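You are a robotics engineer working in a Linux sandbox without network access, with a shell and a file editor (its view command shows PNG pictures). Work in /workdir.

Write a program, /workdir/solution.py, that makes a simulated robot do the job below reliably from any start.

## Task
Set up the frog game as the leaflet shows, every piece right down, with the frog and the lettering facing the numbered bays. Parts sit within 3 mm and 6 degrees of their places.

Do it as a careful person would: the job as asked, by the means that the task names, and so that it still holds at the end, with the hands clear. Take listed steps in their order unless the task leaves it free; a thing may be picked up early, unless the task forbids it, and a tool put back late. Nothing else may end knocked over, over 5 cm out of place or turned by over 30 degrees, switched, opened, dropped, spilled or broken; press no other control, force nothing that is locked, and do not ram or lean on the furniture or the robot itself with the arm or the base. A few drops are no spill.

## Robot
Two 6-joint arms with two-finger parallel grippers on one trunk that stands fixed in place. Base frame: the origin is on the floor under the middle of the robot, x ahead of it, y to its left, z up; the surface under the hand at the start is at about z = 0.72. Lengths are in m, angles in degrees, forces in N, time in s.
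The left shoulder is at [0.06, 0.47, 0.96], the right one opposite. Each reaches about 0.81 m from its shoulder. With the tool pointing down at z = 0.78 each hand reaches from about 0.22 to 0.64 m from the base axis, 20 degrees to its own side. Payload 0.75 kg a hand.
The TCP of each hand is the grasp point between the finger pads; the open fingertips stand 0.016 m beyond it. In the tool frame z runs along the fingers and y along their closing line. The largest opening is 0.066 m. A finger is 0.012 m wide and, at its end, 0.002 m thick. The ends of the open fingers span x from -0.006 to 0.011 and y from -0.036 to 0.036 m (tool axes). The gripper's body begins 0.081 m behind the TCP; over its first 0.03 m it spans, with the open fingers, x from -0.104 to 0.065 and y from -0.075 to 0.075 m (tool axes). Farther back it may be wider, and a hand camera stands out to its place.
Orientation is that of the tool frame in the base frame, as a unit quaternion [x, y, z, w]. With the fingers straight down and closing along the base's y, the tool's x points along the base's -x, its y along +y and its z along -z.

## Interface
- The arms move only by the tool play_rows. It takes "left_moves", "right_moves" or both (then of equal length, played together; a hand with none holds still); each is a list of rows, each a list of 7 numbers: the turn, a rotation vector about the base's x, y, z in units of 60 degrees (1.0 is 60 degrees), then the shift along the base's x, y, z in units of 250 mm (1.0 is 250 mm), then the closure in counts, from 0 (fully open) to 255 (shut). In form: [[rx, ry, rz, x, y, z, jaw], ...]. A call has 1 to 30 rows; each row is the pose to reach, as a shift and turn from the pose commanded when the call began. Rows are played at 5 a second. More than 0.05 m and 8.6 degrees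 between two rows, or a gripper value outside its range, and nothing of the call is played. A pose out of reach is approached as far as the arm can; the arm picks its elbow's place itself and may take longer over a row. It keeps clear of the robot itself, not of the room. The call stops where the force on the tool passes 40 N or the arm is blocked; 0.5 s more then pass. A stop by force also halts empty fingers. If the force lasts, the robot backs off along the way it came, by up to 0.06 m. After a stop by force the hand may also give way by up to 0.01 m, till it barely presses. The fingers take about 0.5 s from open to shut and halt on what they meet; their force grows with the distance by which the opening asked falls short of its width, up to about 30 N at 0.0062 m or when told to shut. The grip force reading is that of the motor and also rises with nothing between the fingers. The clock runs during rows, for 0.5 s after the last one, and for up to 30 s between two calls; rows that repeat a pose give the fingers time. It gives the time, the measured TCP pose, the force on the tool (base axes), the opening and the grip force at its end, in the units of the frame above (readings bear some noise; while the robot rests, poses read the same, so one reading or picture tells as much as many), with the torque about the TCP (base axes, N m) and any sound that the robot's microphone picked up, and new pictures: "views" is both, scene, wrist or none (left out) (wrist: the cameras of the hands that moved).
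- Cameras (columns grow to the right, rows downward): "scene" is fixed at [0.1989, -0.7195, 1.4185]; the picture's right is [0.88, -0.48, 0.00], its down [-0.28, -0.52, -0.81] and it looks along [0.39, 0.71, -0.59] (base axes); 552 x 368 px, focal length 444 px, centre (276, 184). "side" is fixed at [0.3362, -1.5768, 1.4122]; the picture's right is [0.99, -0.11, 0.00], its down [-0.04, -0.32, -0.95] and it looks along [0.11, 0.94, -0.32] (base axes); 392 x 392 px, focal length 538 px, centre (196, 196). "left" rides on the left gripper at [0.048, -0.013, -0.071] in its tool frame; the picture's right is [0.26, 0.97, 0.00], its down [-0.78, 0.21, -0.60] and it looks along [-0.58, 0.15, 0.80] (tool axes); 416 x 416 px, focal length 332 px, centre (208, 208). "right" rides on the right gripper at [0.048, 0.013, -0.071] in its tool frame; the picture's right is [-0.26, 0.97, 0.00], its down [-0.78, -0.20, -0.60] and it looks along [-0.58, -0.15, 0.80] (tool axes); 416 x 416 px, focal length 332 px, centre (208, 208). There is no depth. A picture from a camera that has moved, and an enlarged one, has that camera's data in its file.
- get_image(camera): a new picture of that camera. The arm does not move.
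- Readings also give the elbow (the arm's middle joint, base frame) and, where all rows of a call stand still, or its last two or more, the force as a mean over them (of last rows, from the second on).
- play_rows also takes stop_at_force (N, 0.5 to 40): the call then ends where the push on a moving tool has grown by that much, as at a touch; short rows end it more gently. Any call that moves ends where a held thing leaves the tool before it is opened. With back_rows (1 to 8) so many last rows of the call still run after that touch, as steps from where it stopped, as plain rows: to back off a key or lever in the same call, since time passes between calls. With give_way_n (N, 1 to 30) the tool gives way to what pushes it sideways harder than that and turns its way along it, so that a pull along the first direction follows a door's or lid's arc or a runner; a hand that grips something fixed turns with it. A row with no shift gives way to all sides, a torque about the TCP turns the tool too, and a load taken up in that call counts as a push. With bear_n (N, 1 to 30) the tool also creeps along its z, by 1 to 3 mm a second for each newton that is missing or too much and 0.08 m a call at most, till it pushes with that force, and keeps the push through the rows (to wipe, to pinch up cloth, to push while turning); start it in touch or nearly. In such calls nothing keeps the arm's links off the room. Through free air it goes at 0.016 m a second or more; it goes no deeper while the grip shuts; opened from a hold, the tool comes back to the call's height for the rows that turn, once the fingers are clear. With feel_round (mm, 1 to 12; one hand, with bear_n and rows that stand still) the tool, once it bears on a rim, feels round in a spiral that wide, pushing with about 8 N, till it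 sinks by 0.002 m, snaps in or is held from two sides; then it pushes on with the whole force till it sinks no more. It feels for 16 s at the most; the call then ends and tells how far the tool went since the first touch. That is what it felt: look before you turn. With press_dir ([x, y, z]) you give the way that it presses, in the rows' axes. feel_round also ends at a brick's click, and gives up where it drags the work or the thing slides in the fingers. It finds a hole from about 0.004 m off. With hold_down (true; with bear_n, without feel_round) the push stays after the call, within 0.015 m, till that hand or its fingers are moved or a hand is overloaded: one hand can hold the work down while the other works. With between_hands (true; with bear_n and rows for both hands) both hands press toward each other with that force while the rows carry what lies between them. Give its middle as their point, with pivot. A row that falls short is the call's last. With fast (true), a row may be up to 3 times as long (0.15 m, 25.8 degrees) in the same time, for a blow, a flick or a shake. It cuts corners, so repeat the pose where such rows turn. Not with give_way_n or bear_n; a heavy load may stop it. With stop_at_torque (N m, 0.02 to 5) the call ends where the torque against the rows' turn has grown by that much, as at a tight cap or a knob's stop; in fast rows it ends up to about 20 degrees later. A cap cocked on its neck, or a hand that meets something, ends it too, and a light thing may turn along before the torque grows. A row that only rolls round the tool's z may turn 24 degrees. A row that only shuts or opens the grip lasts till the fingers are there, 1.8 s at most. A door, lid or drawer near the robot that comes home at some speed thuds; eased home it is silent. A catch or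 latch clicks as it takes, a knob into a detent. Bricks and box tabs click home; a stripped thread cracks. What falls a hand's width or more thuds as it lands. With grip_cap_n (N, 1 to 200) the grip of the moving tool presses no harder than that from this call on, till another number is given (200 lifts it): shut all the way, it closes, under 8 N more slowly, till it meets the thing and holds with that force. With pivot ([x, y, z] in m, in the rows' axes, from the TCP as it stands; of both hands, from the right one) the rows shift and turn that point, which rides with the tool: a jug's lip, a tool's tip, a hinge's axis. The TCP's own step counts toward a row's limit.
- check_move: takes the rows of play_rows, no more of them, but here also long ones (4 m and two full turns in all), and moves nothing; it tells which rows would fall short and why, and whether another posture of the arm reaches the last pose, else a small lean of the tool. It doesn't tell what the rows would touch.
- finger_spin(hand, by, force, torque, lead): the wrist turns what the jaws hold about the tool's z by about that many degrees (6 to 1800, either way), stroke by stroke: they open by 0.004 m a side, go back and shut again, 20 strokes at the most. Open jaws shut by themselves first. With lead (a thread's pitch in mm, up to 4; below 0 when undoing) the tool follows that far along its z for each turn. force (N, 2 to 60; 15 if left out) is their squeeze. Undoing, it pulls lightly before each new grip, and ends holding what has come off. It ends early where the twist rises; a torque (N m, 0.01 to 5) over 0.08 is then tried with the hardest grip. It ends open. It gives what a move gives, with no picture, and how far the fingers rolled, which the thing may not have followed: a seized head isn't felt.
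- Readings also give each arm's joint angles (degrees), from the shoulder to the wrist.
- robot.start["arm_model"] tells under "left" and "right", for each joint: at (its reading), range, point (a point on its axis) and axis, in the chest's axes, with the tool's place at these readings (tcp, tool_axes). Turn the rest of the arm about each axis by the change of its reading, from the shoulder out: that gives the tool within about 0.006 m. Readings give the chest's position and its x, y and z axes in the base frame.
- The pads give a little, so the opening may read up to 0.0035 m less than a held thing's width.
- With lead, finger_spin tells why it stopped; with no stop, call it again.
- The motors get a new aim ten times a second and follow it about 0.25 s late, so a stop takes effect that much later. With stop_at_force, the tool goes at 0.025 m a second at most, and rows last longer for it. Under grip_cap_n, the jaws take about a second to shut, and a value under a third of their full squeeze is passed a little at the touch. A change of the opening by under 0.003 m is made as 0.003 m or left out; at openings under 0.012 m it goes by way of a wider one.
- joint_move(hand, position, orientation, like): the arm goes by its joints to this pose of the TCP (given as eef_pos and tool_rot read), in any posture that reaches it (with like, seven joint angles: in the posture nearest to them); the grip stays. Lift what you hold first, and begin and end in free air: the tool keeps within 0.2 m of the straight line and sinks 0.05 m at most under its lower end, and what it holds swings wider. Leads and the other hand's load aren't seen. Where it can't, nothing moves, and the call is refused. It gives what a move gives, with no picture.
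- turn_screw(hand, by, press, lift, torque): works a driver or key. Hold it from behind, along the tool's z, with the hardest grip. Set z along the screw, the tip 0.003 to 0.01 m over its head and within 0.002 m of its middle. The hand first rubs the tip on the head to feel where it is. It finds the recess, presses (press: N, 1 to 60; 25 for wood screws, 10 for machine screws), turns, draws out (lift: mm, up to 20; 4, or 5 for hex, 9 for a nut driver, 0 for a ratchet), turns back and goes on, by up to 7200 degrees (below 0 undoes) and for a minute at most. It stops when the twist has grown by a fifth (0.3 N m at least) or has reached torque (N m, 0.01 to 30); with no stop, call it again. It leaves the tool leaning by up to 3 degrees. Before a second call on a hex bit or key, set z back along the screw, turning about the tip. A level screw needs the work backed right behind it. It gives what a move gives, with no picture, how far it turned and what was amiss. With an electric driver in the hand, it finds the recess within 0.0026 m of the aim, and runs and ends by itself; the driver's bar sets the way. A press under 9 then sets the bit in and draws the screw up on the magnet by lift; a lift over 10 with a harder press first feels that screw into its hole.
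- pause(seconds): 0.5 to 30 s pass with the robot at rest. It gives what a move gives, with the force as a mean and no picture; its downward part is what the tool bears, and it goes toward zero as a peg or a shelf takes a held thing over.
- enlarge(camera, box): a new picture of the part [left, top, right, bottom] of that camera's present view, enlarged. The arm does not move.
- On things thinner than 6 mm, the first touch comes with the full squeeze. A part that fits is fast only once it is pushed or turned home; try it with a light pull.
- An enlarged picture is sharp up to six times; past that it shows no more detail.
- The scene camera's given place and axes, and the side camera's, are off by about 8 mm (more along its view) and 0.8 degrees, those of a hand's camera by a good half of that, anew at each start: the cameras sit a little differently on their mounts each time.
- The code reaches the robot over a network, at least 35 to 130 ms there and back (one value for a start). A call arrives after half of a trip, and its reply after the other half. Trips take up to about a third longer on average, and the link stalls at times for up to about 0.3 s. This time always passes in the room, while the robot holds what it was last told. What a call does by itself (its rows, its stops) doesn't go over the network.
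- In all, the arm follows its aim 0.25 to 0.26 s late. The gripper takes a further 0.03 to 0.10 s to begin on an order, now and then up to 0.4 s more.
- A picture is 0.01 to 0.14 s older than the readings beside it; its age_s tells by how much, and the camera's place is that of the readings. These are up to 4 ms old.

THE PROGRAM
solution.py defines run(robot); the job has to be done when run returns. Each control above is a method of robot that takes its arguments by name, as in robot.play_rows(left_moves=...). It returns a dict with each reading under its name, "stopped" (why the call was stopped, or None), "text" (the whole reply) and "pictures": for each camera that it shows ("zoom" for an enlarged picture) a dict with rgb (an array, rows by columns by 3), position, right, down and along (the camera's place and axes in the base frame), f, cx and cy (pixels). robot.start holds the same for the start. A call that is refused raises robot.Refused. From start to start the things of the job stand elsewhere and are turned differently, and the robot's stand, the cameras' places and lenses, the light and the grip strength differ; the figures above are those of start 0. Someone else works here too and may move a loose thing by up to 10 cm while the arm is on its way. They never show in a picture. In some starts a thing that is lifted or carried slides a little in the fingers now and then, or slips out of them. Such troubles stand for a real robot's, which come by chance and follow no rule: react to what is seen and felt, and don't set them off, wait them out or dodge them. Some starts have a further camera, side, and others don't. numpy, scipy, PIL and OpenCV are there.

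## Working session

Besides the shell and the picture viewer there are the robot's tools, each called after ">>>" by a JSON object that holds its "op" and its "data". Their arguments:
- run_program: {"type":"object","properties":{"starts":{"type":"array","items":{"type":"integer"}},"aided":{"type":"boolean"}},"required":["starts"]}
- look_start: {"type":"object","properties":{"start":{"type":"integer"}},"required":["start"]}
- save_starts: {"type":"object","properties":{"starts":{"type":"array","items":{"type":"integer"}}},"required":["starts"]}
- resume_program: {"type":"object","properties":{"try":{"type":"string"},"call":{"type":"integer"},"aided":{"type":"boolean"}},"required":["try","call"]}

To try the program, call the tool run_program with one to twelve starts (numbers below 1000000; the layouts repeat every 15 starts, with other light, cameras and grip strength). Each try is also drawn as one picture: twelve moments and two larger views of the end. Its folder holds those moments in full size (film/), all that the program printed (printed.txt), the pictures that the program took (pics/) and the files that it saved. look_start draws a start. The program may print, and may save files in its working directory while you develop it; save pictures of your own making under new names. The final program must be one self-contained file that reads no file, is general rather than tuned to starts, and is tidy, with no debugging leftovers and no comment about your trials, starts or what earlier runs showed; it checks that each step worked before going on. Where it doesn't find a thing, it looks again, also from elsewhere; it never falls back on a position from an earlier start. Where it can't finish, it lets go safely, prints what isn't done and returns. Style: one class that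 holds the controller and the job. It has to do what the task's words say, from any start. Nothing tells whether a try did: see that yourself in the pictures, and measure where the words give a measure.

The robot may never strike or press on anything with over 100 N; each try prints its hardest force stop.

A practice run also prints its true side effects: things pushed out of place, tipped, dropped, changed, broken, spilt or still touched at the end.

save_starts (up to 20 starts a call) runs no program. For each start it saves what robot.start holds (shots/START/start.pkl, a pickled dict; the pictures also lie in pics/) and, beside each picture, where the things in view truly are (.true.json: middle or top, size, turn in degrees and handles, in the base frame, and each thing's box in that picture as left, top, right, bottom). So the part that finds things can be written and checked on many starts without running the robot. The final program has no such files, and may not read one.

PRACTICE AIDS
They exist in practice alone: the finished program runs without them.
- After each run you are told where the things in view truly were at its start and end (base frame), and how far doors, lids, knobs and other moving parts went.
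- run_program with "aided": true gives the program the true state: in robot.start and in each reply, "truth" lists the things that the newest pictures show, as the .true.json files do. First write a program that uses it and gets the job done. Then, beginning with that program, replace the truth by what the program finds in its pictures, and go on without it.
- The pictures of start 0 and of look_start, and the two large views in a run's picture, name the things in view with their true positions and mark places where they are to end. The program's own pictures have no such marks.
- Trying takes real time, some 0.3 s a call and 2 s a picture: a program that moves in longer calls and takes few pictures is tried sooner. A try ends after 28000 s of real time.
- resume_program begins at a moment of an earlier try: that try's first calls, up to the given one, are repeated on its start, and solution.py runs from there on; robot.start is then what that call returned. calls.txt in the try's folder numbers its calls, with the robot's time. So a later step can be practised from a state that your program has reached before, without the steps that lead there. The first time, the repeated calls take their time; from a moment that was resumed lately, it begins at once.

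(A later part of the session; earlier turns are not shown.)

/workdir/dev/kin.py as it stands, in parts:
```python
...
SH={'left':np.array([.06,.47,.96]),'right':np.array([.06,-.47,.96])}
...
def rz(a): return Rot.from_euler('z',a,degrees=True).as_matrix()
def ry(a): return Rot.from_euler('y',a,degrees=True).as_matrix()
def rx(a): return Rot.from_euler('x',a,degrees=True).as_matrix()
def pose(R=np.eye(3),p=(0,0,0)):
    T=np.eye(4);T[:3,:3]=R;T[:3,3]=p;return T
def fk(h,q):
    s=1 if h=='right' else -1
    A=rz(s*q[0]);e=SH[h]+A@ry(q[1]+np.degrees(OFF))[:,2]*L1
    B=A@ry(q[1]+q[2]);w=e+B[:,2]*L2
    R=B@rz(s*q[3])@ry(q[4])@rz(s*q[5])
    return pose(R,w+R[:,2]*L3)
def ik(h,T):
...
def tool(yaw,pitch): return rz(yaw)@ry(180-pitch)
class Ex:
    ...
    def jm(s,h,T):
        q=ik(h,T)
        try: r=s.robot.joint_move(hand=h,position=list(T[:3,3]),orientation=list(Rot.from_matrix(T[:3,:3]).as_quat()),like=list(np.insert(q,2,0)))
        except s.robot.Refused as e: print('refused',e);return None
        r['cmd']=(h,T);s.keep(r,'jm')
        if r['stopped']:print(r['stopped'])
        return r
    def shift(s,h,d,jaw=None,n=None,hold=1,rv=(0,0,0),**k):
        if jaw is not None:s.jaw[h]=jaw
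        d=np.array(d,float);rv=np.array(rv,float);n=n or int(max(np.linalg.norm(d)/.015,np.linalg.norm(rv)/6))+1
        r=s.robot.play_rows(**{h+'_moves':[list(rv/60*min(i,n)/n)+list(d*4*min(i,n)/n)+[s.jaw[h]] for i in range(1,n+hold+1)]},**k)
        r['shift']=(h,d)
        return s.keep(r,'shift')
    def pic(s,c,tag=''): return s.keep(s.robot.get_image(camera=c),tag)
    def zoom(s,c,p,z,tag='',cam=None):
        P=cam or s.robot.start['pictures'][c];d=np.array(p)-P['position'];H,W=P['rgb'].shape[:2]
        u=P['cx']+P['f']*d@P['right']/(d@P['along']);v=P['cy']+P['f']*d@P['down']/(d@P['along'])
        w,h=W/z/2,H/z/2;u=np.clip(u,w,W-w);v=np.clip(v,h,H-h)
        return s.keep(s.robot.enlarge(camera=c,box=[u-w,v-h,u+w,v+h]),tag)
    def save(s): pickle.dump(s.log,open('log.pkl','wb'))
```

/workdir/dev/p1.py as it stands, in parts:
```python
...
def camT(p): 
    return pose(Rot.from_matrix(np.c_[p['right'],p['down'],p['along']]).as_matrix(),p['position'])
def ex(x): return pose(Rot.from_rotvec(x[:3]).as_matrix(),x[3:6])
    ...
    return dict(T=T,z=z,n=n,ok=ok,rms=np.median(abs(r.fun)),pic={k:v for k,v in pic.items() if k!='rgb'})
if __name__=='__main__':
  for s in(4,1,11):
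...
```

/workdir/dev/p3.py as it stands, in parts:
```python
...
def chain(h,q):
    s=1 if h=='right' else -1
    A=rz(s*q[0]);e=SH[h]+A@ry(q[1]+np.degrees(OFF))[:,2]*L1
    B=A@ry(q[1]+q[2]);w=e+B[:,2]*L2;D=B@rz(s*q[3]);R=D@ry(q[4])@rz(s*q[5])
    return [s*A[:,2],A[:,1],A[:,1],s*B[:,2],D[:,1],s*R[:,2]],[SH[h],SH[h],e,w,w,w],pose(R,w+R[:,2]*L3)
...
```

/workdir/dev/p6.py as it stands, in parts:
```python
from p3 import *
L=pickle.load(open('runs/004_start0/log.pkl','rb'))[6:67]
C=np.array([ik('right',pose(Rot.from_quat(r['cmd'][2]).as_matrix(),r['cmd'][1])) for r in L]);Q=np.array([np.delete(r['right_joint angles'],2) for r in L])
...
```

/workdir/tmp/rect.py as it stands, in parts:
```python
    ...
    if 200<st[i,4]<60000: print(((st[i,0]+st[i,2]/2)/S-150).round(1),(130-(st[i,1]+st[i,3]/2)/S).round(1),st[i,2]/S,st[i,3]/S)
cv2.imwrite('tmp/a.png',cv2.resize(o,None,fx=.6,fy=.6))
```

```bash
cd /workdir; cat > dev/p7.py <<'E'
from p3 import *
names=dict(base=[24,25,26],tilt=[27,28],links=[29,30],grav=[19,20,21,22],scale=[31],gain=[32,33,34,35,36,37])
for s in(4,1,11):
    O=pickle.load(open(f'tmp/tr{s}.pkl','rb'))
    for h in('left','right'):
        V=[o for o in O if o['h']==h and o['tag']=='view']
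        for o in V:
            o['q']=np.delete(o['r'][h+'_joint angles'],2);o['cam']=camT(o['pic']);o['ch']=chain(h,o['q'])
        def res(x):
            out=[]
            for o in V:
                ax,pt,T=o['ch'];tw=np.zeros(6);c=o['cam']
                ms=[((SH[h]+pt[2])/2,.8,2),((pt[2]+pt[3])/2,.7,3),(pt[3]+T[:3,2]*.09,.7,5)]
                for j in range(6):
                    tq=sum(np.cross(p-pt[j],[0,0,-9.8*mm])@ax[j] for p,mm,k in ms if j<k)
                    d=(x[12+j]+x[18+j]*tq+x[32+j]*o['q'][j]/100)/57.3
                    tw+=d*np.r_[ax[j],np.cross(ax[j],c[:3,3]-pt[j])]
                w=np.r_[x[27:29],0]/57.3;tw+=np.r_[w,np.cross(w,c[:3,3]-SH[h])+x[24:27]/1000+(pt[2]-pt[1])*x[29]/300+(pt[3]-pt[2])*x[30]/300]
                P=pose(Rot.from_rotvec(tw[:3]).as_matrix()@c[:3,:3],c[:3,3]+tw[3:])@ex(x[:6]/U)
                Tm=o['T'].copy();Tm[:3,3]*=1+x[31]/100
                M=o['C']@ex(x[6:12]/U)@Tm
                X=np.linalg.inv(c)@T;P=P@X;M=M@X
                out.append(np.r_[Rot.from_matrix(M[:3,:3]@P[:3,:3].T).as_rotvec(),M[:3,3]-P[:3,3]]*U)
            return (np.array(out)*[4,4,4,1,1,1]).ravel()
        r0=res(np.zeros(38));J=np.array([(res(e*.01)-r0)/.01 for e in np.eye(38)]).T
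        print(s,h)
        for use in ([],['base'],['tilt'],['links'],['grav'],['scale'],['gain'],['links','grav']):
            sd=np.r_[1,1,1,5,5,5,.01,.01,.3,.3,.3,.3,[5]*6,[1e-4]*20]
            for u in use: sd[names[u]]=5 if u in('base','links') else 1
            x=np.zeros(38)
            for it in range(2): x+=np.linalg.lstsq(np.r_[J,np.diag(.5/sd)],-np.r_[res(x),x*.5/sd],rcond=None)[0]
            print('   ',use,res(x).std().round(3),*[x[names[u]].round(2) for u in use],*((x[12:18].round(2),x[:6].round(2)) if use in([],['links']) else ()))
E
python3 dev/p7.py
```

```text
4 left
    [] 0.53 [-0.2   0.38 -0.78 -0.74  1.84  1.22] [-0.07 -0.42 -0.18  0.65 -1.61  3.3 ]
    ['base'] 0.463 [ 7.19 -0.09  0.79]
    ['tilt'] 0.409 [0.32 0.64]
    ['links'] 0.503 [2.92 2.13] [-0.19 -0.05 -0.26 -0.73  1.77  0.96] [-0.07 -0.28 -0.38  0.56 -2.91  5.41]
    ['grav'] 0.489 [-0.05  0.18  0.28  0.76]
    ['scale'] 0.526 [0.66]
    ['gain'] 0.491 [-1.14 -1.07 -0.35 -0.18 -0.26 -0.02]
    ['links', 'grav'] 0.446 [4.84 0.18] [-0.11  0.37  0.63  0.08]
4 right
    [] 0.536 [-0.47 -0.07  0.3   0.89  0.17 -1.17] [ 0.21  0.28 -0.08 -1.53 -2.98 -5.21]
    ['base'] 0.534 [-1.98  1.19  0.92]
    ['tilt'] 0.519 [-0.13 -0.1 ]
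    ['links'] 0.536 [ 0.04 -0.03] [-0.47 -0.07  0.3   0.89  0.17 -1.17] [ 0.21  0.28 -0.08 -1.53 -2.99 -5.2 ]
    ['grav'] 0.533 [-0.01 -0.07  0.07 -0.05]
    ['scale'] 0.534 [0.29]
    ['gain'] 0.524 [ 0.09 -0.42 -0.37 -0.09 -0.22 -0.01]
    ['links', 'grav'] 0.528 [ 0.93 -1.26] [-0.07 -0.01  0.08 -0.15]
1 left
    [] 0.321 [-1.68 -0.21 -0.05  4.2   0.71  0.74] [-0.28  0.04 -0.23  0.78  1.15 -0.63]
    ['base'] 0.319 [3.38 3.28 0.61]
    ['tilt'] 0.295 [0.05 0.22]
    ['links'] 0.32 [-0.2  -0.17] [-1.68 -0.18 -0.09  4.2   0.71  0.78] [-0.28  0.01 -0.2   0.81  1.23 -0.78]
    ['grav'] 0.319 [-0.    0.05  0.13  0.02]
    ['scale'] 0.322 [-0.09]
    ['gain'] 0.317 [ 0.   -0.2  -0.18 -0.1  -0.11  0.  ]
    ['links', 'grav'] 0.316 [ 0.13 -0.55] [-0.02  0.03  0.13  0.03]
1 right
    [] 0.684 [-1.66 -0.85  0.54  5.54 -1.28 -0.35] [ 0.08  0.15 -0.11 -1.13 -1.69 -4.4 ]
    ['base'] 0.567 [-6.72 -3.07  0.62]
    ['tilt'] 0.534 [0.19 0.43]
    ['links'] 0.556 [-3.56 -3.41] [-1.64 -0.23 -0.14  5.55 -1.31 -0.65] [ 0.08 -0.04  0.15 -0.86 -0.23 -7.51]
    ['grav'] 0.677 [ 0.05  0.44  0.4  -0.73]
    ['scale'] 0.698 [-0.44]
    ['gain'] 0.685 [ 1.17  0.19 -0.33 -0.5   0.14  0.02]
    ['links', 'grav'] 0.549 [-3.4  -3.37] [-0.    0.17  0.22 -0.34]
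11 left
    [] 0.775 [ 1.55 -0.03  0.52 -3.37 -1.99 -3.96] [ 0.3   0.16 -0.31  2.9   1.53  4.74]
    ['base'] 0.761 [-4.99 -0.91  0.63]
    ['tilt'] 0.576 [ 0.11 -0.69]
    ['links'] 0.751 [-0.66 -1.77] [ 1.56  0.19  0.3  -3.37 -2.01 -4.06] [ 0.3   0.22 -0.38  2.69  1.99  3.87]
    ['grav'] 0.744 [ 0.05 -0.13 -0.27 -0.85]
    ['scale'] 0.777 [-0.13]
    ['gain'] 0.758 [ 0.29  0.45  0.03  0.14  0.24 -0.03]
    ['links', 'grav'] 0.728 [-1.26 -1.27] [ 0.04 -0.29 -0.37 -0.72]
11 right
    [] 1.061 [-1.32  0.73 -1.08  1.64  4.07  0.53] [-0.51  0.13  0.    1.03  0.46 -7.42]
    ['base'] 1.021 [ 9.1  -5.28  6.35]
    ['tilt'] 1.052 [-0.14  0.29]
    ['links'] 1.033 [ 4.24 -0.5 ] [-1.32  0.53 -0.72  1.64  3.97  0.31] [-0.51  0.01  0.16  1.3  -0.47 -5.66]
    ['grav'] 1.006 [ 0.09 -1.14 -0.22  0.19]
    ['scale'] 1.062 [0.09]
    ['gain'] 1.025 [-0.47  0.58  0.16  0.13  0.47 -0.01]
    ['links', 'grav'] 0.989 [ 4.94 -2.01] [-0.04 -0.97 -0.06 -0.34]
```

```bash
cd /workdir
cat > dev/e3.py <<'E'
OFFS={1:{'left':[-1.68,-.21,-.05,4.2,.71,.74],'right':[-1.66,-.85,.54,5.54,-1.28,-.35]},4:{'left':[-.2,.38,-.78,-.74,1.84,1.22],'right':[-.47,-.07,.3,.89,.17,-1.17]}}
BIAS=np.array([0,-1.15,-.45,0,0,0])
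def camT(p): return pose(Rot.from_matrix(np.c_[p['right'],p['down'],p['along']]).as_matrix(),p['position'])
def run(robot):
    x=Ex(robot)
    try: go(x,robot)
    finally: x.save()
def go(x,robot):
    tr=robot.start['truth'];get=lambda n,i=0:[t for t in tr if n in t['name']][i]
    off=OFFS[1 if get('case')['yaw']==80 else 4]
    X={h:np.linalg.inv(x.T(h))@camT(robot.start['pictures'][h]) for h in SH}
    park={h:fk(h,[-35,-15,95,0,90,0]) for h in SH}
    for h in SH: x.jm(h,park[h])
    def to(h,T):
        q=ik(h,T)
        if q is None: return None
        T=fk(h,q-off[h]+BIAS)
        return ik(h,T) is not None and x.jm(h,T)
    def look(h,p,az,el,d,z,tag,zmin=.86):
        v=-rz(az)@ry(-el)[:,0];best=None
        for roll in range(0,360,10):
            R=rz(az)@ry(-el-90)@rz(roll)@rx(-18);T=pose(R,np.array(p)-v*d)@np.linalg.inv(X[h]);q=ik(h,T)
            if q is not None and min((T@a)[2] for a in([0,0,.016,1],[.09,0,-.09,1],[-.11,0,-.08,1],[0,.08,-.08,1],[0,-.08,-.08,1]))>zmin:
                c=abs(q[5])+abs(q[3])+abs(q[4]-70)
                if best is None or c<best[0]:best=(c,T)
        if best and to(h,best[1]):
            x.robot.pause(seconds=.5)
            P=dict(x.pic(h,tag+'_full')['pictures'][h]);c=best[1]@X[h];P.update(position=c[:3,3],right=c[:3,0],down=c[:3,1],along=c[:3,2])
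            if z>1:x.zoom(h,p,z,tag,P)
            return 1
        return 0
    for n,z in(('iron',6),('wheel',6),('block',3),('side',3),('case',2)):
        for c in('scene','side'):x.zoom(c,get(n)['centre'],z,c+n)
    n=0
    for el,st in((89,360),(65,45),(45,45),(28,30)):
        for az in range(0,360,st):
            n+=look('right',get('iron')['centre'],az,el,.26 if el>30 else .36,2,'frog',.84)
    print(n);n=0
    for el,st in((89,360),(55,60),(35,60)):
        for az in range(0,360,st):
            n+=look('right',get('block')['centre'],az,el,.28,1,'block',.84)
    for az,el in((180,80),(180,45),(250,45),(120,45)):
        for nm in('hoop','post','wheel'): look('right',get(nm)['centre'],az,el,.24,3,nm,.84)
    x.jm('right',park['right'])
    print(n);n=0
    for el,st in((89,360),(60,60),(35,45)):
        for az in range(0,360,st):
            n+=look('left',get('side')['centre'],az,el,.33,1,'rack',.88)
    print(n)
    for yaw in(0,-45,-90,-135):
        to('left',pose(tool(yaw,0),[.4,.1,.9]))
        for c in('scene','side'):x.zoom(c,[.4,.1,1.0],2.2,'hand');x.zoom(c,[.4,.1,.93],6,'finger')
    for j in(60,120,180,225,255):x.shift('left',[0,0,0],jaw=j,hold=3,views='wrist')
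E
cat dev/kin.py dev/e3.py > solution.py
```

```text
(no output)
```

>>> {"op": "run_program", "data": {"starts": [4,1], "aided": true}}

```text
start 4: the program ran to its end; ended at 175 s after 214 calls; force stops 0; side effects: none; picture: runs/006_start4/film.png
truly, at the start (base frame, m): frog game case middle [0.385, 0.062, 0.751], turned 177.0 degrees; back board middle [0.576, 0.388, 0.795], turned -97.0 degrees; side board middle [0.522, 0.395, 0.778], turned -97.0 degrees; side board middle [0.467, 0.402, 0.778], turned -97.0 degrees; brass hoop middle [0.449, -0.135, 0.763], turned -98.0 degrees; mill post middle [0.531, -0.121, 0.758], turned -98.0 degrees; brass hoop middle [0.437, -0.225, 0.763], turned -98.0 degrees; mill post middle [0.525, -0.171, 0.758], turned -98.0 degrees; mill wheel middle [0.647, -0.213, 0.735], turned 112.0 degrees; iron frog middle [0.57, -0.329, 0.765], turned -75.0 degrees; board rack middle [0.522, 0.395, 0.731], turned -97.0 degrees; fittings block middle [0.487, -0.186, 0.731], turned -98.0 degrees; leaflet middle [0.796, 0.188, 0.853], turned -81.0 degrees
truly, at the end (base frame, m): frog game case middle [0.385, 0.062, 0.751], turned 177.0 degrees; back board middle [0.576, 0.388, 0.795], turned -97.0 degrees; side board middle [0.522, 0.395, 0.778], turned -97.0 degrees; side board middle [0.467, 0.402, 0.778], turned -97.0 degrees; brass hoop middle [0.449, -0.135, 0.763], turned -98.0 degrees; mill post middle [0.531, -0.121, 0.758], turned -98.0 degrees; brass hoop middle [0.437, -0.225, 0.763], turned -98.0 degrees; mill post middle [0.525, -0.171, 0.758], turned -98.0 degrees; mill wheel middle [0.647, -0.213, 0.735], turned 112.0 degrees; iron frog middle [0.57, -0.329, 0.765], turned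 -75.0 degrees; fittings block middle [0.487, -0.186, 0.731], turned -98.0 degrees; board rack middle [0.522, 0.395, 0.731], turned -97.0 degrees; leaflet middle [0.796, 0.188, 0.853], turned -81.0 degrees
17
9
11

start 1: the program ran to its end; ended at 194 s after 223 calls; force stops 0; side effects: none; picture: runs/006_start1/film.png
truly, at the start (base frame, m): frog game case middle [0.47, -0.042, 0.751], turned 80.0 degrees; back board middle [0.716, 0.306, 0.795], turned -79.0 degrees; side board middle [0.662, 0.295, 0.778], turned -79.0 degrees; side board middle [0.608, 0.284, 0.778], turned -79.0 degrees; brass hoop middle [0.514, -0.284, 0.763], turned -100.0 degrees; mill post middle [0.597, -0.274, 0.758], turned -100.0 degrees; brass hoop middle [0.498, -0.373, 0.763], turned -100.0 degrees; mill post middle [0.589, -0.323, 0.758], turned -100.0 degrees; mill wheel middle [0.702, -0.284, 0.735], turned 16.0 degrees; iron frog middle [0.405, -0.281, 0.765], turned -14.0 degrees; fittings block middle [0.551, -0.337, 0.731], turned -100.0 degrees
truly, at the end (base frame, m): frog game case middle [0.47, -0.042, 0.751], turned 80.0 degrees; back board middle [0.716, 0.306, 0.795], turned -79.0 degrees; side board middle [0.662, 0.295, 0.778], turned -79.0 degrees; side board middle [0.608, 0.284, 0.778], turned -79.0 degrees; brass hoop middle [0.514, -0.284, 0.763], turned -100.0 degrees; mill post middle [0.597, -0.274, 0.758], turned -100.0 degrees; brass hoop middle [0.498, -0.373, 0.763], turned -100.0 degrees; mill post middle [0.589, -0.323, 0.758], turned -100.0 degrees; mill wheel middle [0.702, -0.284, 0.735], turned 16.0 degrees; iron frog middle [0.405, -0.281, 0.765], turned -14.0 degrees; board rack middle [0.662, 0.295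, 0.731], turned -79.0 degrees
23
8
7
```

```bash
cd /workdir; cat > dev/show.py <<'E'
import sys,pickle,cv2,numpy as np
def mont(ims,cols,out='tmp/a.png',sc=1,labels=None):
    ims=[cv2.resize(i,None,fx=sc,fy=sc,interpolation=cv2.INTER_CUBIC if sc>1 else cv2.INTER_AREA) for i in ims]
    h=max(i.shape[0] for i in ims); w=max(i.shape[1] for i in ims);cols=min(cols,len(ims))
    M=np.zeros((-(-len(ims)//cols)*h,cols*w,3),np.uint8)
    for k,i in enumerate(ims):
        r,c=divmod(k,cols); M[r*h:r*h+i.shape[0],c*w:c*w+i.shape[1]]=i[...,::-1]
        if labels: cv2.putText(M,str(labels[k]),(c*w+3,r*h+12),0,0.45,(0,0,0),3);cv2.putText(M,str(labels[k]),(c*w+3,r*h+12),0,0.45,(0,255,255),1)
    cv2.imwrite(out,M)
if __name__=='__main__':
    L=pickle.load(open(sys.argv[1]+'/log.pkl','rb'));tags=sys.argv[2].split(',')
    I=[i for i,r in enumerate(L) if (r['tag'] in tags or str(i) in tags) and r['pictures']]
    mont([list(L[i]['pictures'].values())[0]['rgb'] for i in I],int(sys.argv[3]),sc=float(sys.argv[4]),labels=I)
E
python3 dev/show.py runs/006_start4 hand,finger 4 .75
```

```text
(no output)
```

View /workdir/tmp/a.png

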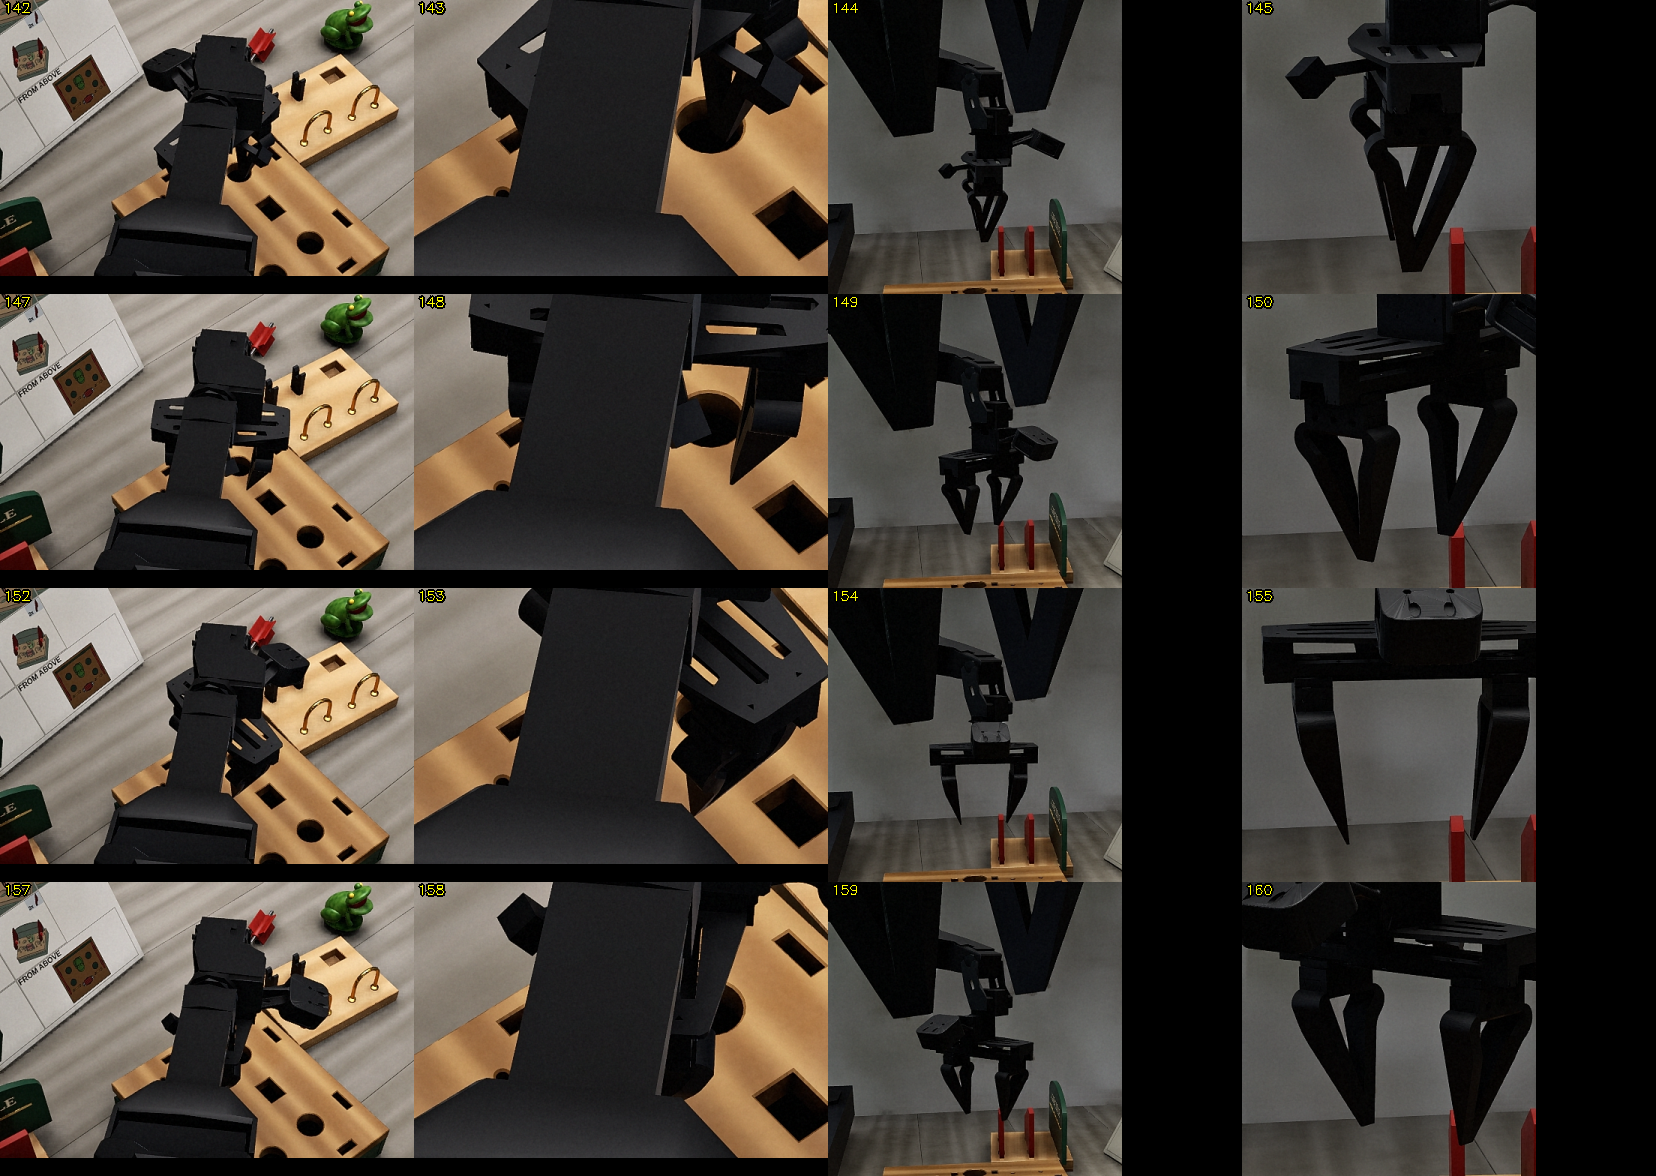

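```bash
cd /workdir
python3 - <<'E'
import sys;sys.path.insert(0,'dev')
from show import *
L=pickle.load(open('runs/006_start1/log.pkl','rb'))
F=[i for i,r in enumerate(L) if r['tag']=='frog'];I=[F[0]]+F[-7:]+[i for i,r in enumerate(L) if r['tag'] in('hoop','post','wheel')][-8:]
mont([list(L[i]['pictures'].values())[0]['rgb'] for i in I],4,sc=.9,labels=I)
E
```

```text
(no output)
```

View /workdir/tmp/a.png

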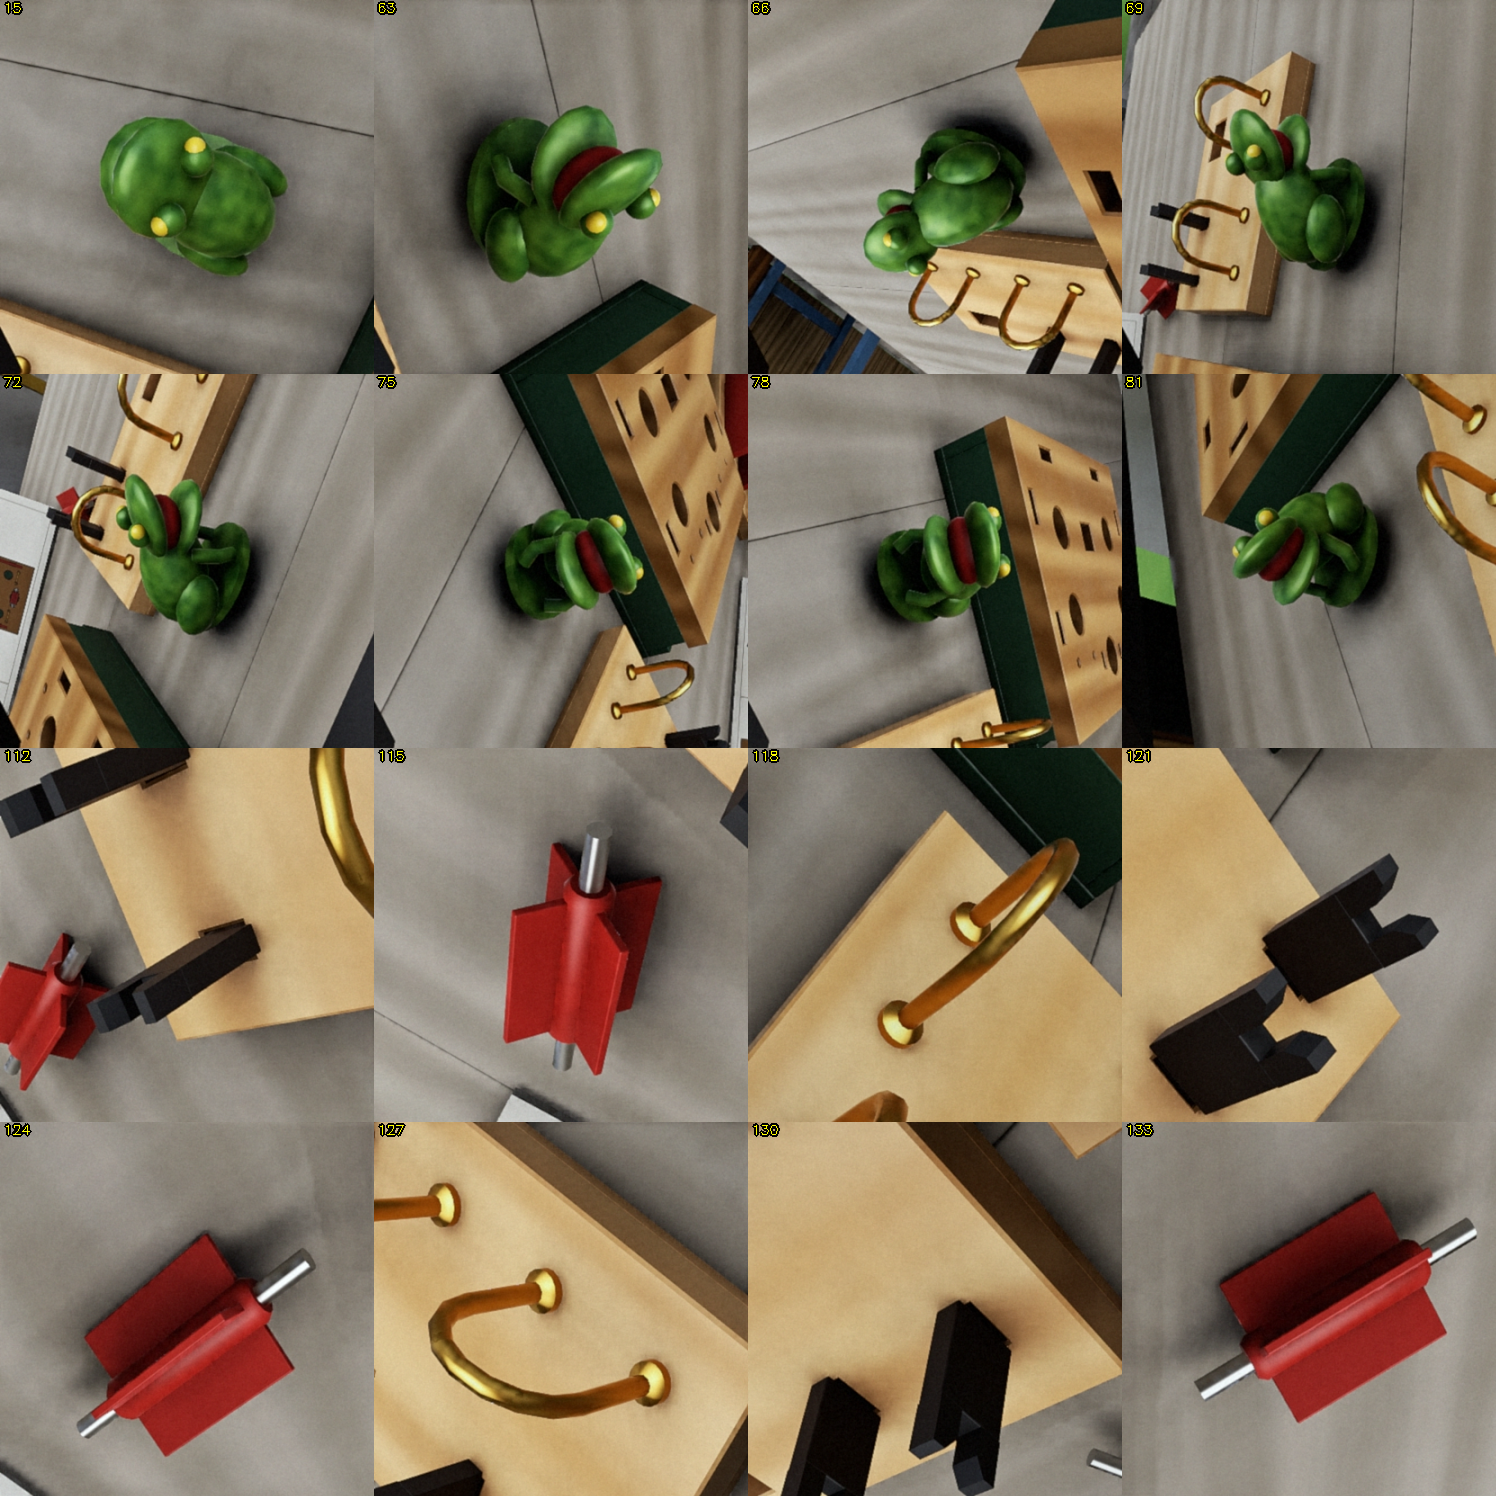

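```bash
cd /workdir; cat > dev/e4.py <<'E'
OFFS={4:{'left':[-.2,.38,-.78,-.74,1.84,1.22],'right':[-.47,-.07,.3,.89,.17,-1.17]}}
BIAS=np.array([0,-1.15,-.45,0,0,0]);BAND=np.array([.13,.62,.38,.22,.2,.22])
def camT(p): return pose(Rot.from_matrix(np.c_[p['right'],p['down'],p['along']]).as_matrix(),p['position'])
def run(robot):
    x=Ex(robot)
    try: go(x,robot)
    finally: x.save()
def go(x,robot):
    tr=robot.start['truth'];get=lambda n,i=0:[t for t in tr if n in t['name']][i]
    off=OFFS[4];cmd={};dr={}
    X={h:np.linalg.inv(x.T(h))@camT(robot.start['pictures'][h]) for h in SH}
    park={h:fk(h,[-60,-30,105,0,90,0]) for h in SH}
    for h in SH: x.jm(h,park[h])
    Q=lambda h:np.delete(x.r[h+'_joint angles'],2)
    def to(h,T):
        q=ik(h,T)-off[h]+BIAS;dr[h]=np.sign(q-BIAS-Q(h));cmd[h]=q;x.jm(h,fk(h,q))
    def step(h,e,**k):
        e=np.where(abs(e)>.07,e,0);d=np.where(e!=0,np.sign(e),dr[h]);q=cmd[h]+e+(d-dr[h])*BAND*.9
        A,B=fk(h,cmd[h]),fk(h,q);cmd[h]=q;dr[h]=d
        r=x.shift(h,B[:3,3]-A[:3,3],rv=Rot.from_matrix(B[:3,:3]@A[:3,:3].T).as_rotvec(degrees=True),**k)
        if r['stopped']:print('STOP',r['stopped'])
    def servo(h,T,n=3,say=''):
        o=[]
        for i in range(n):
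            step(h,ik(h,T)-off[h]-Q(h));o.append(((fk(h,Q(h)+off[h])-T)[:3,3]*1000).round(1))
        print(say,*o,x.r[h+'_ft_force'],x.r[h+'_finger_gap'],x.r[h+'_finger_force'],x.r.get('sound',''))
    up=lambda z:pose(p=[0,0,z])
    for nm,i,h,tipz,dyaw,gap in(('post',1,'right',.743+.027,90,130),('hoop',1,'right',.743+.047,0,130),('wheel',0,'right',.73,0,60),('iron',0,'right',.763,90,0),('side',1,'left',.80,0,150),('back',0,'left',.835,0,150)):
        t=get(nm,i);best=None
        for flip in(0,180):
            for pitch in(0,10,-10,20,-20,30,-30,45,-45):
                T=pose(tool(t['yaw']+dyaw+flip,pitch),t['centre'][:2]+[tipz])@up(-.016);q=ik(h,up(.06)@T)
                if q is not None and ik(h,T) is not None and q[2]>38:
                    c=abs(pitch)*3+abs(q[5])
                    if best is None or c<best[0]:best=(c,T,pitch)
        if not best:print(nm,'no');continue
        T=best[1];print(nm,best[2])
        hi=pose(T[:3,:3],[.4,T[1,3],.98])
        to(h,hi);step(h,np.zeros(6),jaw=gap);to(h,up(.06)@T);servo(h,up(.03)@T,2);servo(h,T,3,'at');x.pic(h,nm)
        step(h,np.zeros(6),jaw=255,hold=4);x.pic(h,nm);print(x.r[h+'_finger_gap'],x.r[h+'_finger_force'],x.r[h+'_ft_force'])
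        for z in(.004,.008,.012,.02,.06):servo(h,up(z)@T,1,'lift')
        x.pic(h,nm)
        if h=='left':to(h,up(.12)@T)
        to(h,hi)
        for yaw in(0,-90 if h=='left' else 90):
            to(h,pose(tool(yaw,best[2]),[.4,-.25 if h=='right' else .1,.97]));x.pic(h,nm+'air')
            x.zoom('side',x.T(h)[:3,3]-[0,0,.04],6 if h=='right' else 4,'held');print([(a['centre'],a['yaw'],a['tilt']) for a in x.log[-1]['truth'] if nm in a['name'] and a['centre'][2]>.85],x.r[h+'_ft_force'])
        to(h,hi)
        if h=='left':to(h,up(.12)@T)
        to(h,up(.06)@T);servo(h,up(.025)@T,2);servo(h,up(.019)@T,3,'above')
        for z in(.014,.009,.004,0,-.004):servo(h,up(z)@T,1,'down')
        step(h,np.zeros(6),jaw=gap,hold=3);servo(h,up(.06)@T,1);x.pic(h,nm);print([(a['centre'],a['yaw'],a['tilt']) for a in x.log[-1]['truth'] if nm in a['name']])
        to(h,hi)
        if nm=='iron':x.jm(h,park[h])
    t=get('side',1);h='left';T=pose(tool(t['yaw'],0),t['centre'][:2]+[.765+.016])
    to(h,pose(T[:3,:3],[.4,.4,.98]));to(h,up(.1)@T);servo(h,up(.07)@T,2);servo(h,up(.035)@T,1);servo(h,T,2);step(h,np.zeros(6),jaw=255,hold=4)
    for d in(.02,.04,.06,.08,.06,.04,.02,0):
        servo(h,pose(p=rz(t['yaw'])@[0,-d,0])@T,1,'drag');x.pic('scene','drag');print([(a['centre'],a['yaw'],a['tilt']) for a in x.log[-1]['truth'] if 'rack' in a['name']])
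    step(h,np.zeros(6),jaw=150,hold=3);servo(h,up(.05)@T,1);servo(h,up(.1)@T,1)
E
cat dev/kin.py dev/e4.py > solution.py
```

```text
(no output)
```

>>> {"op": "run_program", "data": {"starts": [4], "aided": true}}

```text
start 4: the program ran to its end; ended at 237 s after 234 calls; force stops 0; side effects: none; picture: runs/007_start4/film.png
truly, at the start (base frame, m): frog game case middle [0.385, 0.062, 0.751], turned 177.0 degrees; back board middle [0.576, 0.388, 0.795], turned -97.0 degrees; side board middle [0.522, 0.395, 0.778], turned -97.0 degrees; side board middle [0.467, 0.402, 0.778], turned -97.0 degrees; brass hoop middle [0.449, -0.135, 0.763], turned -98.0 degrees; mill post middle [0.531, -0.121, 0.758], turned -98.0 degrees; brass hoop middle [0.437, -0.225, 0.763], turned -98.0 degrees; mill post middle [0.525, -0.171, 0.758], turned -98.0 degrees; mill wheel middle [0.647, -0.213, 0.735], turned 112.0 degrees; iron frog middle [0.57, -0.329, 0.765], turned -75.0 degrees; board rack middle [0.522, 0.395, 0.731], turned -97.0 degrees; fittings block middle [0.487, -0.186, 0.731], turned -98.0 degrees; leaflet middle [0.796, 0.188, 0.853], turned -81.0 degrees
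truly, at the end (base frame, m): frog game case middle [0.385, 0.062, 0.751], turned 177.0 degrees; back board middle [0.576, 0.393, 0.795], turned -95.0 degrees; side board middle [0.522, 0.398, 0.778], turned -95.0 degrees; side board middle [0.467, 0.397, 0.788], turned -97.0 degrees; brass hoop middle [0.448, -0.136, 0.763], turned -98.0 degrees; mill post middle [0.531, -0.122, 0.758], turned -98.0 degrees; brass hoop middle [0.437, -0.225, 0.763], turned -98.0 degrees; mill post middle [0.525, -0.171, 0.758], turned -98.0 degrees; mill wheel middle [0.647, -0.213, 0.735], turned 112.0 degrees; iron frog middle [0.574, -0.327, 0.765], turned -75.0 degrees; board rack middle [0.521, 0.398, 0.731], turned -95.0 degrees; leaflet middle [0.796, 0.188, 0.853], turned -81.0 degrees
above [ 1.  -0.2  0.2] [-0.9  0.2 -1.3] [-0.3  0.6 -0.2] [1.1, 0.4, -6.7] 0.008 33.3 
down [ 0.1 -0.9  0.2] [-5.6, 1.5, 3.2] 0.008 33.3 
down [ 0.5 -1.7  4.2] [-7.4, 0.3, 10.7] 0.008 32.5 
down [ 2.9 -3.2  8.1] [-3.3, -0.9, 22.5] 0.0083 33.2 
down [ 1.6 -8.2  5.1] [-5.1, -2.7, 29.7] 0.0085 32.8 
down [-0.  -5.7  0.8] [-8.1, -4.9, 28.6] 0.008 32.6 
 [ -3.8  19.  -19.8] [4.3, -0.6, -6.7] 0.0269 0.1 
[([0.522, 0.395, 0.778], -97.0, 0), ([0.466, 0.397, 0.788], -99.0, 7)]
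back 0
 [ 0.6 -0.6  1.3] [-0.1  0.4  0.3] [-14.2, 2.0, -0.7] 0.0269 0.0 
at [-0.   0.4 -1.5] [-1.2  0.6 -4.9] [-0.2  0.4 -1.1] [1.8, -1.2, -6.8] 0.0269 0.0 
0.0085 33.2 [8.0, -1.4, -0.2]
lift [-0.3  0.5 -4.2] [6.5, -1.1, -3.8] 0.0085 33.0 
lift [-0.8  0.5  1.1] [1.8, -0.4, -9.4] 0.0085 33.1 
lift [-0.1  0.4 -1.5] [9.2, -1.8, -7.1] 0.0085 33.7 
lift [0.5 1.2 0.7] [5.4, -0.8, -8.5] 0.0085 33.2 
lift [ 0.1 -0.5 -0.9] [4.6, -0.4, -8.1] 0.0085 32.5 
[([0.397, 0.099, 0.919], -1.0, 1)] [-10.1, 11.2, -4.9]
[([0.401, 0.102, 0.919], -90.0, 1)] [2.3, -2.2, 1.5]
 [ 0.2 -0.6 -0.4] [-0.5 -0.1 -0.2] [-15.0, 2.2, -2.1] 0.0085 32.9 
above [-0.4 -0.1  0.4] [-0.2  0.8 -1.4] [-0.9  1.  -1.4] [0.3, -0.2, -3.4] 0.0085 33.5 
down [2.  0.2 1.3] [1.0, 0.3, 1.7] 0.0085 33.7 
down [1.8 0.8 5.3] [10.2, -1.6, 10.5] 0.0085 32.9 
down [2.8 1.1 9.6] [5.8, -1.0, 18.6] 0.0085 32.7 
down [ 3.9  1.  12.7] [2.0, 1.9, 27.8] 0.0085 33.2 
down [1.9 0.4 6.9] [-5.2, 2.6, 28.8] 0.0085 33.2 
 [ -7.1  -5.6 -39.1] [1.1, -0.1, -6.6] 0.0274 0.0 
[([0.576, 0.387, 0.795], -97.0, 0)]
 [ 0.5 -0.1 -1.5] [-2.1  0.4 -2.4] [10.7, -1.9, -4.4] 0.0274 0.1 
 [ 2.8 -0.5  3.3] [1.1, -0.1, 4.3] 0.0274 0.1 
 [-0.4  0.1  0.5] [ 2.3 -0.4 -0.5] [-5.2, 0.6, 4.0] 0.0274 0.1 
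drag [ 2.8  0.4 -0.1] [14.0, -2.1, -8.2] 0.008 33.2 
[([0.508, 0.396, 0.731], -99.0, 0)]
drag [-1.  -0.2 -0.1] [9.3, -1.8, -8.8] 0.008 32.7 
[([0.485, 0.397, 0.731], -100.0, 0)]
drag [-0.1 -0.1  0.1] [12.9, -2.2, -9.9] 0.008 33.1 
[([0.465, 0.398, 0.731], -101.0, 0)]
drag [ 1.  -0.7  0.7] [12.1, -1.3, -8.0] 0.008 32.8 
[([0.446, 0.401, 0.731], -101.0, 0)]
drag [-7.5  0.1 -1.3] [-12.1, 2.2, 3.8] 0.008 32.8 
[([0.455, 0.401, 0.731], -99.0, 0)]
drag [-0.8 -0.9 -0.5] [-12.8, 1.2, 2.0] 0.008 32.5 
[([0.481, 0.4, 0.731], -97.0, 0)]
drag [ 0.4  0.3 -0.4] [-11.7, 0.9, 4.0] 0.008 33.2 
[([0.502, 0.4, 0.731], -95.0, 0)]
drag [ 0.6  1.1 -0.2] [-13.6, 1.8, 0.4] 0.008 32.6 
[([0.521, 0.398, 0.731], -95.0, 0)]
 [ 0.1  0.8 -1.6] [0.9, 0.1, -7.1] 0.0269 0.1 
 [ 0.1 -0.6 -1.2] [3.0, -0.2, -6.7] 0.0269 0.0
```

```bash
cd /workdir; head -n 75 runs/007_start4/printed.txt | cut -c1-150; python3 dev/show.py runs/007_start4 held 4 1
```

```text
post 0
 [0.7 2.6 2. ] [-2.4 -0.6 -2.3] [-5.9, -3.2, 3.3] 0.032 0.2 
at [1.9 1.1 1. ] [-1.  -0.8 -0.9] [-0.2 -0.3 -1.4] [-11.1, -6.4, 1.9] 0.032 0.0 
0.0076 33.5 [-15.2, -9.4, 0.6]
lift [-0.8 -0.7 -4.4] [16.3, 11.3, -6.0] 0.0076 33.5 
lift [-1.  -2.  -3.6] [8.0, 5.8, -8.5] 0.0076 33.2 
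lift [-0.9  0.4  0.6] [0.5, -0.6, -8.3] 0.0076 33.3 
lift [-0.3  0.8  0.4] [2.0, 1.4, -7.5] 0.0076 33.7 
lift [ 0.6 -1.   0.4] [0.8, 1.1, -8.5] 0.0076 33.1 
[([0.401, -0.248, 0.942], -90.0, 0)] [11.8, 7.1, 0.1]
[([0.402, -0.251, 0.942], 0.0, 0)] [8.9, 4.5, -1.9]
 [1.1 2.1 0.8] [-0.7 -1.4 -0.2] [14.0, 8.2, -1.5] 0.0076 32.6 
above [1.5 0.8 0.9] [-0.1 -0.2 -0.6] [-0.7 -0.2 -0.5] [-16.1, -9.7, 1.0] 0.0076 32.9 
down [ 0.7 -0.1 -0.4] [4.8, 4.1, 2.5] 0.0076 33.4 
down [ 0.2 -0.1  2.2] [7.0, 4.1, 8.7] 0.0076 32.5 
down [1.6 0.8 7.2] [5.1, 4.1, 15.5] 0.0076 33.0 
down [ 3.3  0.  11.2] [-5.7, -4.0, 22.4] 0.0076 32.8 
down [1.4 0.4 0.2] [-3.9, -4.0, 23.6] 0.0076 32.8 
 [ -9.1   0.1 -26.6] [-0.8, -0.4, -7.0] 0.0324 0.0 
[([0.531, -0.122, 0.758], -98.0, 0), ([0.525, -0.171, 0.758], -98.0, 0)]
hoop 0
 [ 0.4 -0.3 -0.8] [-0.2  0.3 -1.6] [7.4, 3.8, -2.9] 0.0324 0.0 
at [0.7 0.5 3.5] [-0.9 -0.5 -0.6] [ 0.3 -0.7 -3.1] [11.1, 7.0, -5.2] 0.0324 0.1 
0.0051 33.3 [10.0, 7.1, -0.1]
lift [-1.9 -0.5 -1.2] [-0.3, -0.5, -8.0] 0.0051 33.2 
lift [-0.1 -0.3 -0.1] [-0.5, -0.3, -6.7] 0.0051 33.1 
lift [ 0.3 -0.   0. ] [-0.7, -0.7, -6.8] 0.0051 32.9 
lift [-0.8  0.5 -0.5] [-0.3, -0.7, -7.4] 0.0051 33.2 
lift [ 0.1 -0.  -0.5] [0.2, -0.2, -8.8] 0.0051 33.4 
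[([0.401, -0.247, 0.929], -179.0, 1)] [11.8, 8.4, 0.6]
[([0.401, -0.249, 0.929], -90.0, 1)] [8.5, 6.8, -0.2]
 [ 0.7  0.5 -0.1] [-0.   0.1 -1.5] [10.9, 7.3, -3.7] 0.0051 32.7 
above [0.3 0.3 1.7] [-0.3 -0.1  0.1] [-0.9 -0.2 -1.5] [-9.7, -6.3, -0.3] 0.0051 32.3 
down [ 0.7 -0.5  0.3] [-1.7, -2.3, 1.9] 0.0051 33.5 
down [-0.4  0.5 -0.2] [0.8, 0.7, 4.0] 0.0051 32.9 
down [ 0.  -0.6  1.2] [2.0, 1.7, 4.2] 0.0051 32.7 
down [ 0.4 -0.  -0.7] [3.7, 2.9, 2.3] 0.0051 32.6 
down [-0.  -0.3  0.8] [1.6, 1.2, 3.6] 0.0051 33.0 
 [-0.3  0.2 -2.6] [4.3, 3.7, -5.1] 0.032 0.0 
[([0.448, -0.136, 0.763], -98.0, 0), ([0.437, -0.225, 0.763], -98.0, 0)]
wheel no
iron 0
 [2.1 0.3 1.5] [ 0.3 -0.2  0.1] [2.5, 0.8, 2.7] 0.066 0.1 
at [-0.8 -0.5 -1.3] [ 0.   0.1 -2.3] [-1.8 -1.7 -2.3] [18.7, 6.1, -4.4] 0.066 0.0 
0.04 32.3 [14.5, 4.4, -0.1]
lift [-2.   0.1 -3. ] [1.0, 0.5, -7.0] 0.0389 28.5 
lift [ 0.5  0.8 -2.4] [9.3, 2.8, -9.8] 0.0386 28.1 
lift [ 0.8 -1.  -1.8] [17.3, 5.4, -10.3] 0.0386 27.8 
lift [-1.  -0.5 -1.5] [1.0, 0.4, -11.6] 0.0386 28.6 
lift [-1.  -0.5 -0.9] [1.2, 0.7, -11.5] 0.0386 28.3 
[([0.4, -0.25, 0.956], -90.0, 0)] [-9.8, -7.3, -7.2]
[([0.399, -0.25, 0.956], 0.0, 0)] [-8.3, -6.4, -6.9]
 [2.6 0.1 0.6] [-0.3 -0.7  0.1] [7.7, 1.8, -5.5] 0.0386 27.8 
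above [1.  0.3 1.4] [-1.9 -1.5 -2.8] [-1.6 -0.7 -1.4] [-6.0, -2.5, -7.5] 0.0386 27.9 
down [1.7 1.5 1.8] [-12.7, -4.3, -0.1] 0.0386 28.3 
down [ 0.6 -0.4  1.2] [2.8, 1.2, 1.5] 0.0386 28.3 
down [-1.5 -1.  -1.7] [-15.9, -5.0, -0.4] 0.0386 28.1 
down [ 0.2 -0.2  1. ] [-12.8, -4.3, 0.6] 0.0386 28.0 
down [2.6 0.8 5.4] [9.9, 1.8, 10.0] 0.0386 28.1 
 [-1.5  0.3 -6.4] [0.2, -0.4, -6.9] 0.0658 0.1 
[([0.574, -0.327, 0.765], -75.0, 0)]
side 0
 [ 0.9 -0.1 -0.3] [-1.7  0.3 -2.1] [9.2, -1.8, -5.2] 0.0269 0.0 
at [ 1.  -0.2  2.2] [ 0.3 -0.1 -0.7] [-0.4  0.1 -1.1] [9.9, 0.1, -5.0] 0.0269 0.1 
0.008 33.0 [6.6, -1.7, -0.7]
lift [-0.4 -0.2 -1.3] [2.9, 0.3, -8.3] 0.008 32.7 
lift [-0.5  0.8  0.4] [10.0, -1.8, -8.0] 0.008 33.0 
lift [-1.1 -0.7 -0.6] [0.6, -0.2, -8.2] 0.008 33.2 
lift [ 1.5 -0.1  0.4] [1.4, 0.1, -8.4] 0.008 33.0 
lift [-0.8  1.9 -0.1] [1.1, -1.1, -8.8] 0.008 33.4 
[([0.398, 0.098, 0.937], -1.0, 1)] [-9.9, 11.0, -3.8]
[([0.401, 0.101, 0.937], -91.0, 1)] [4.4, -4.0, 2.6]
 [ 0.2 -0.   0.4] [-0.5  0.1 -0.9] [-10.4, 2.0, 0.6] 0.008 33.7 
above [ 1.  -0.2  0.2] [-0.9  0.2 -1.3] [-0.3  0.6 -0.2] [1.1, 0.4, -6.7] 0.008 33.3 
down [ 0.1 -0.9  0.2] [-5.6, 1.5, 3.2] 0.008 33.3 
```

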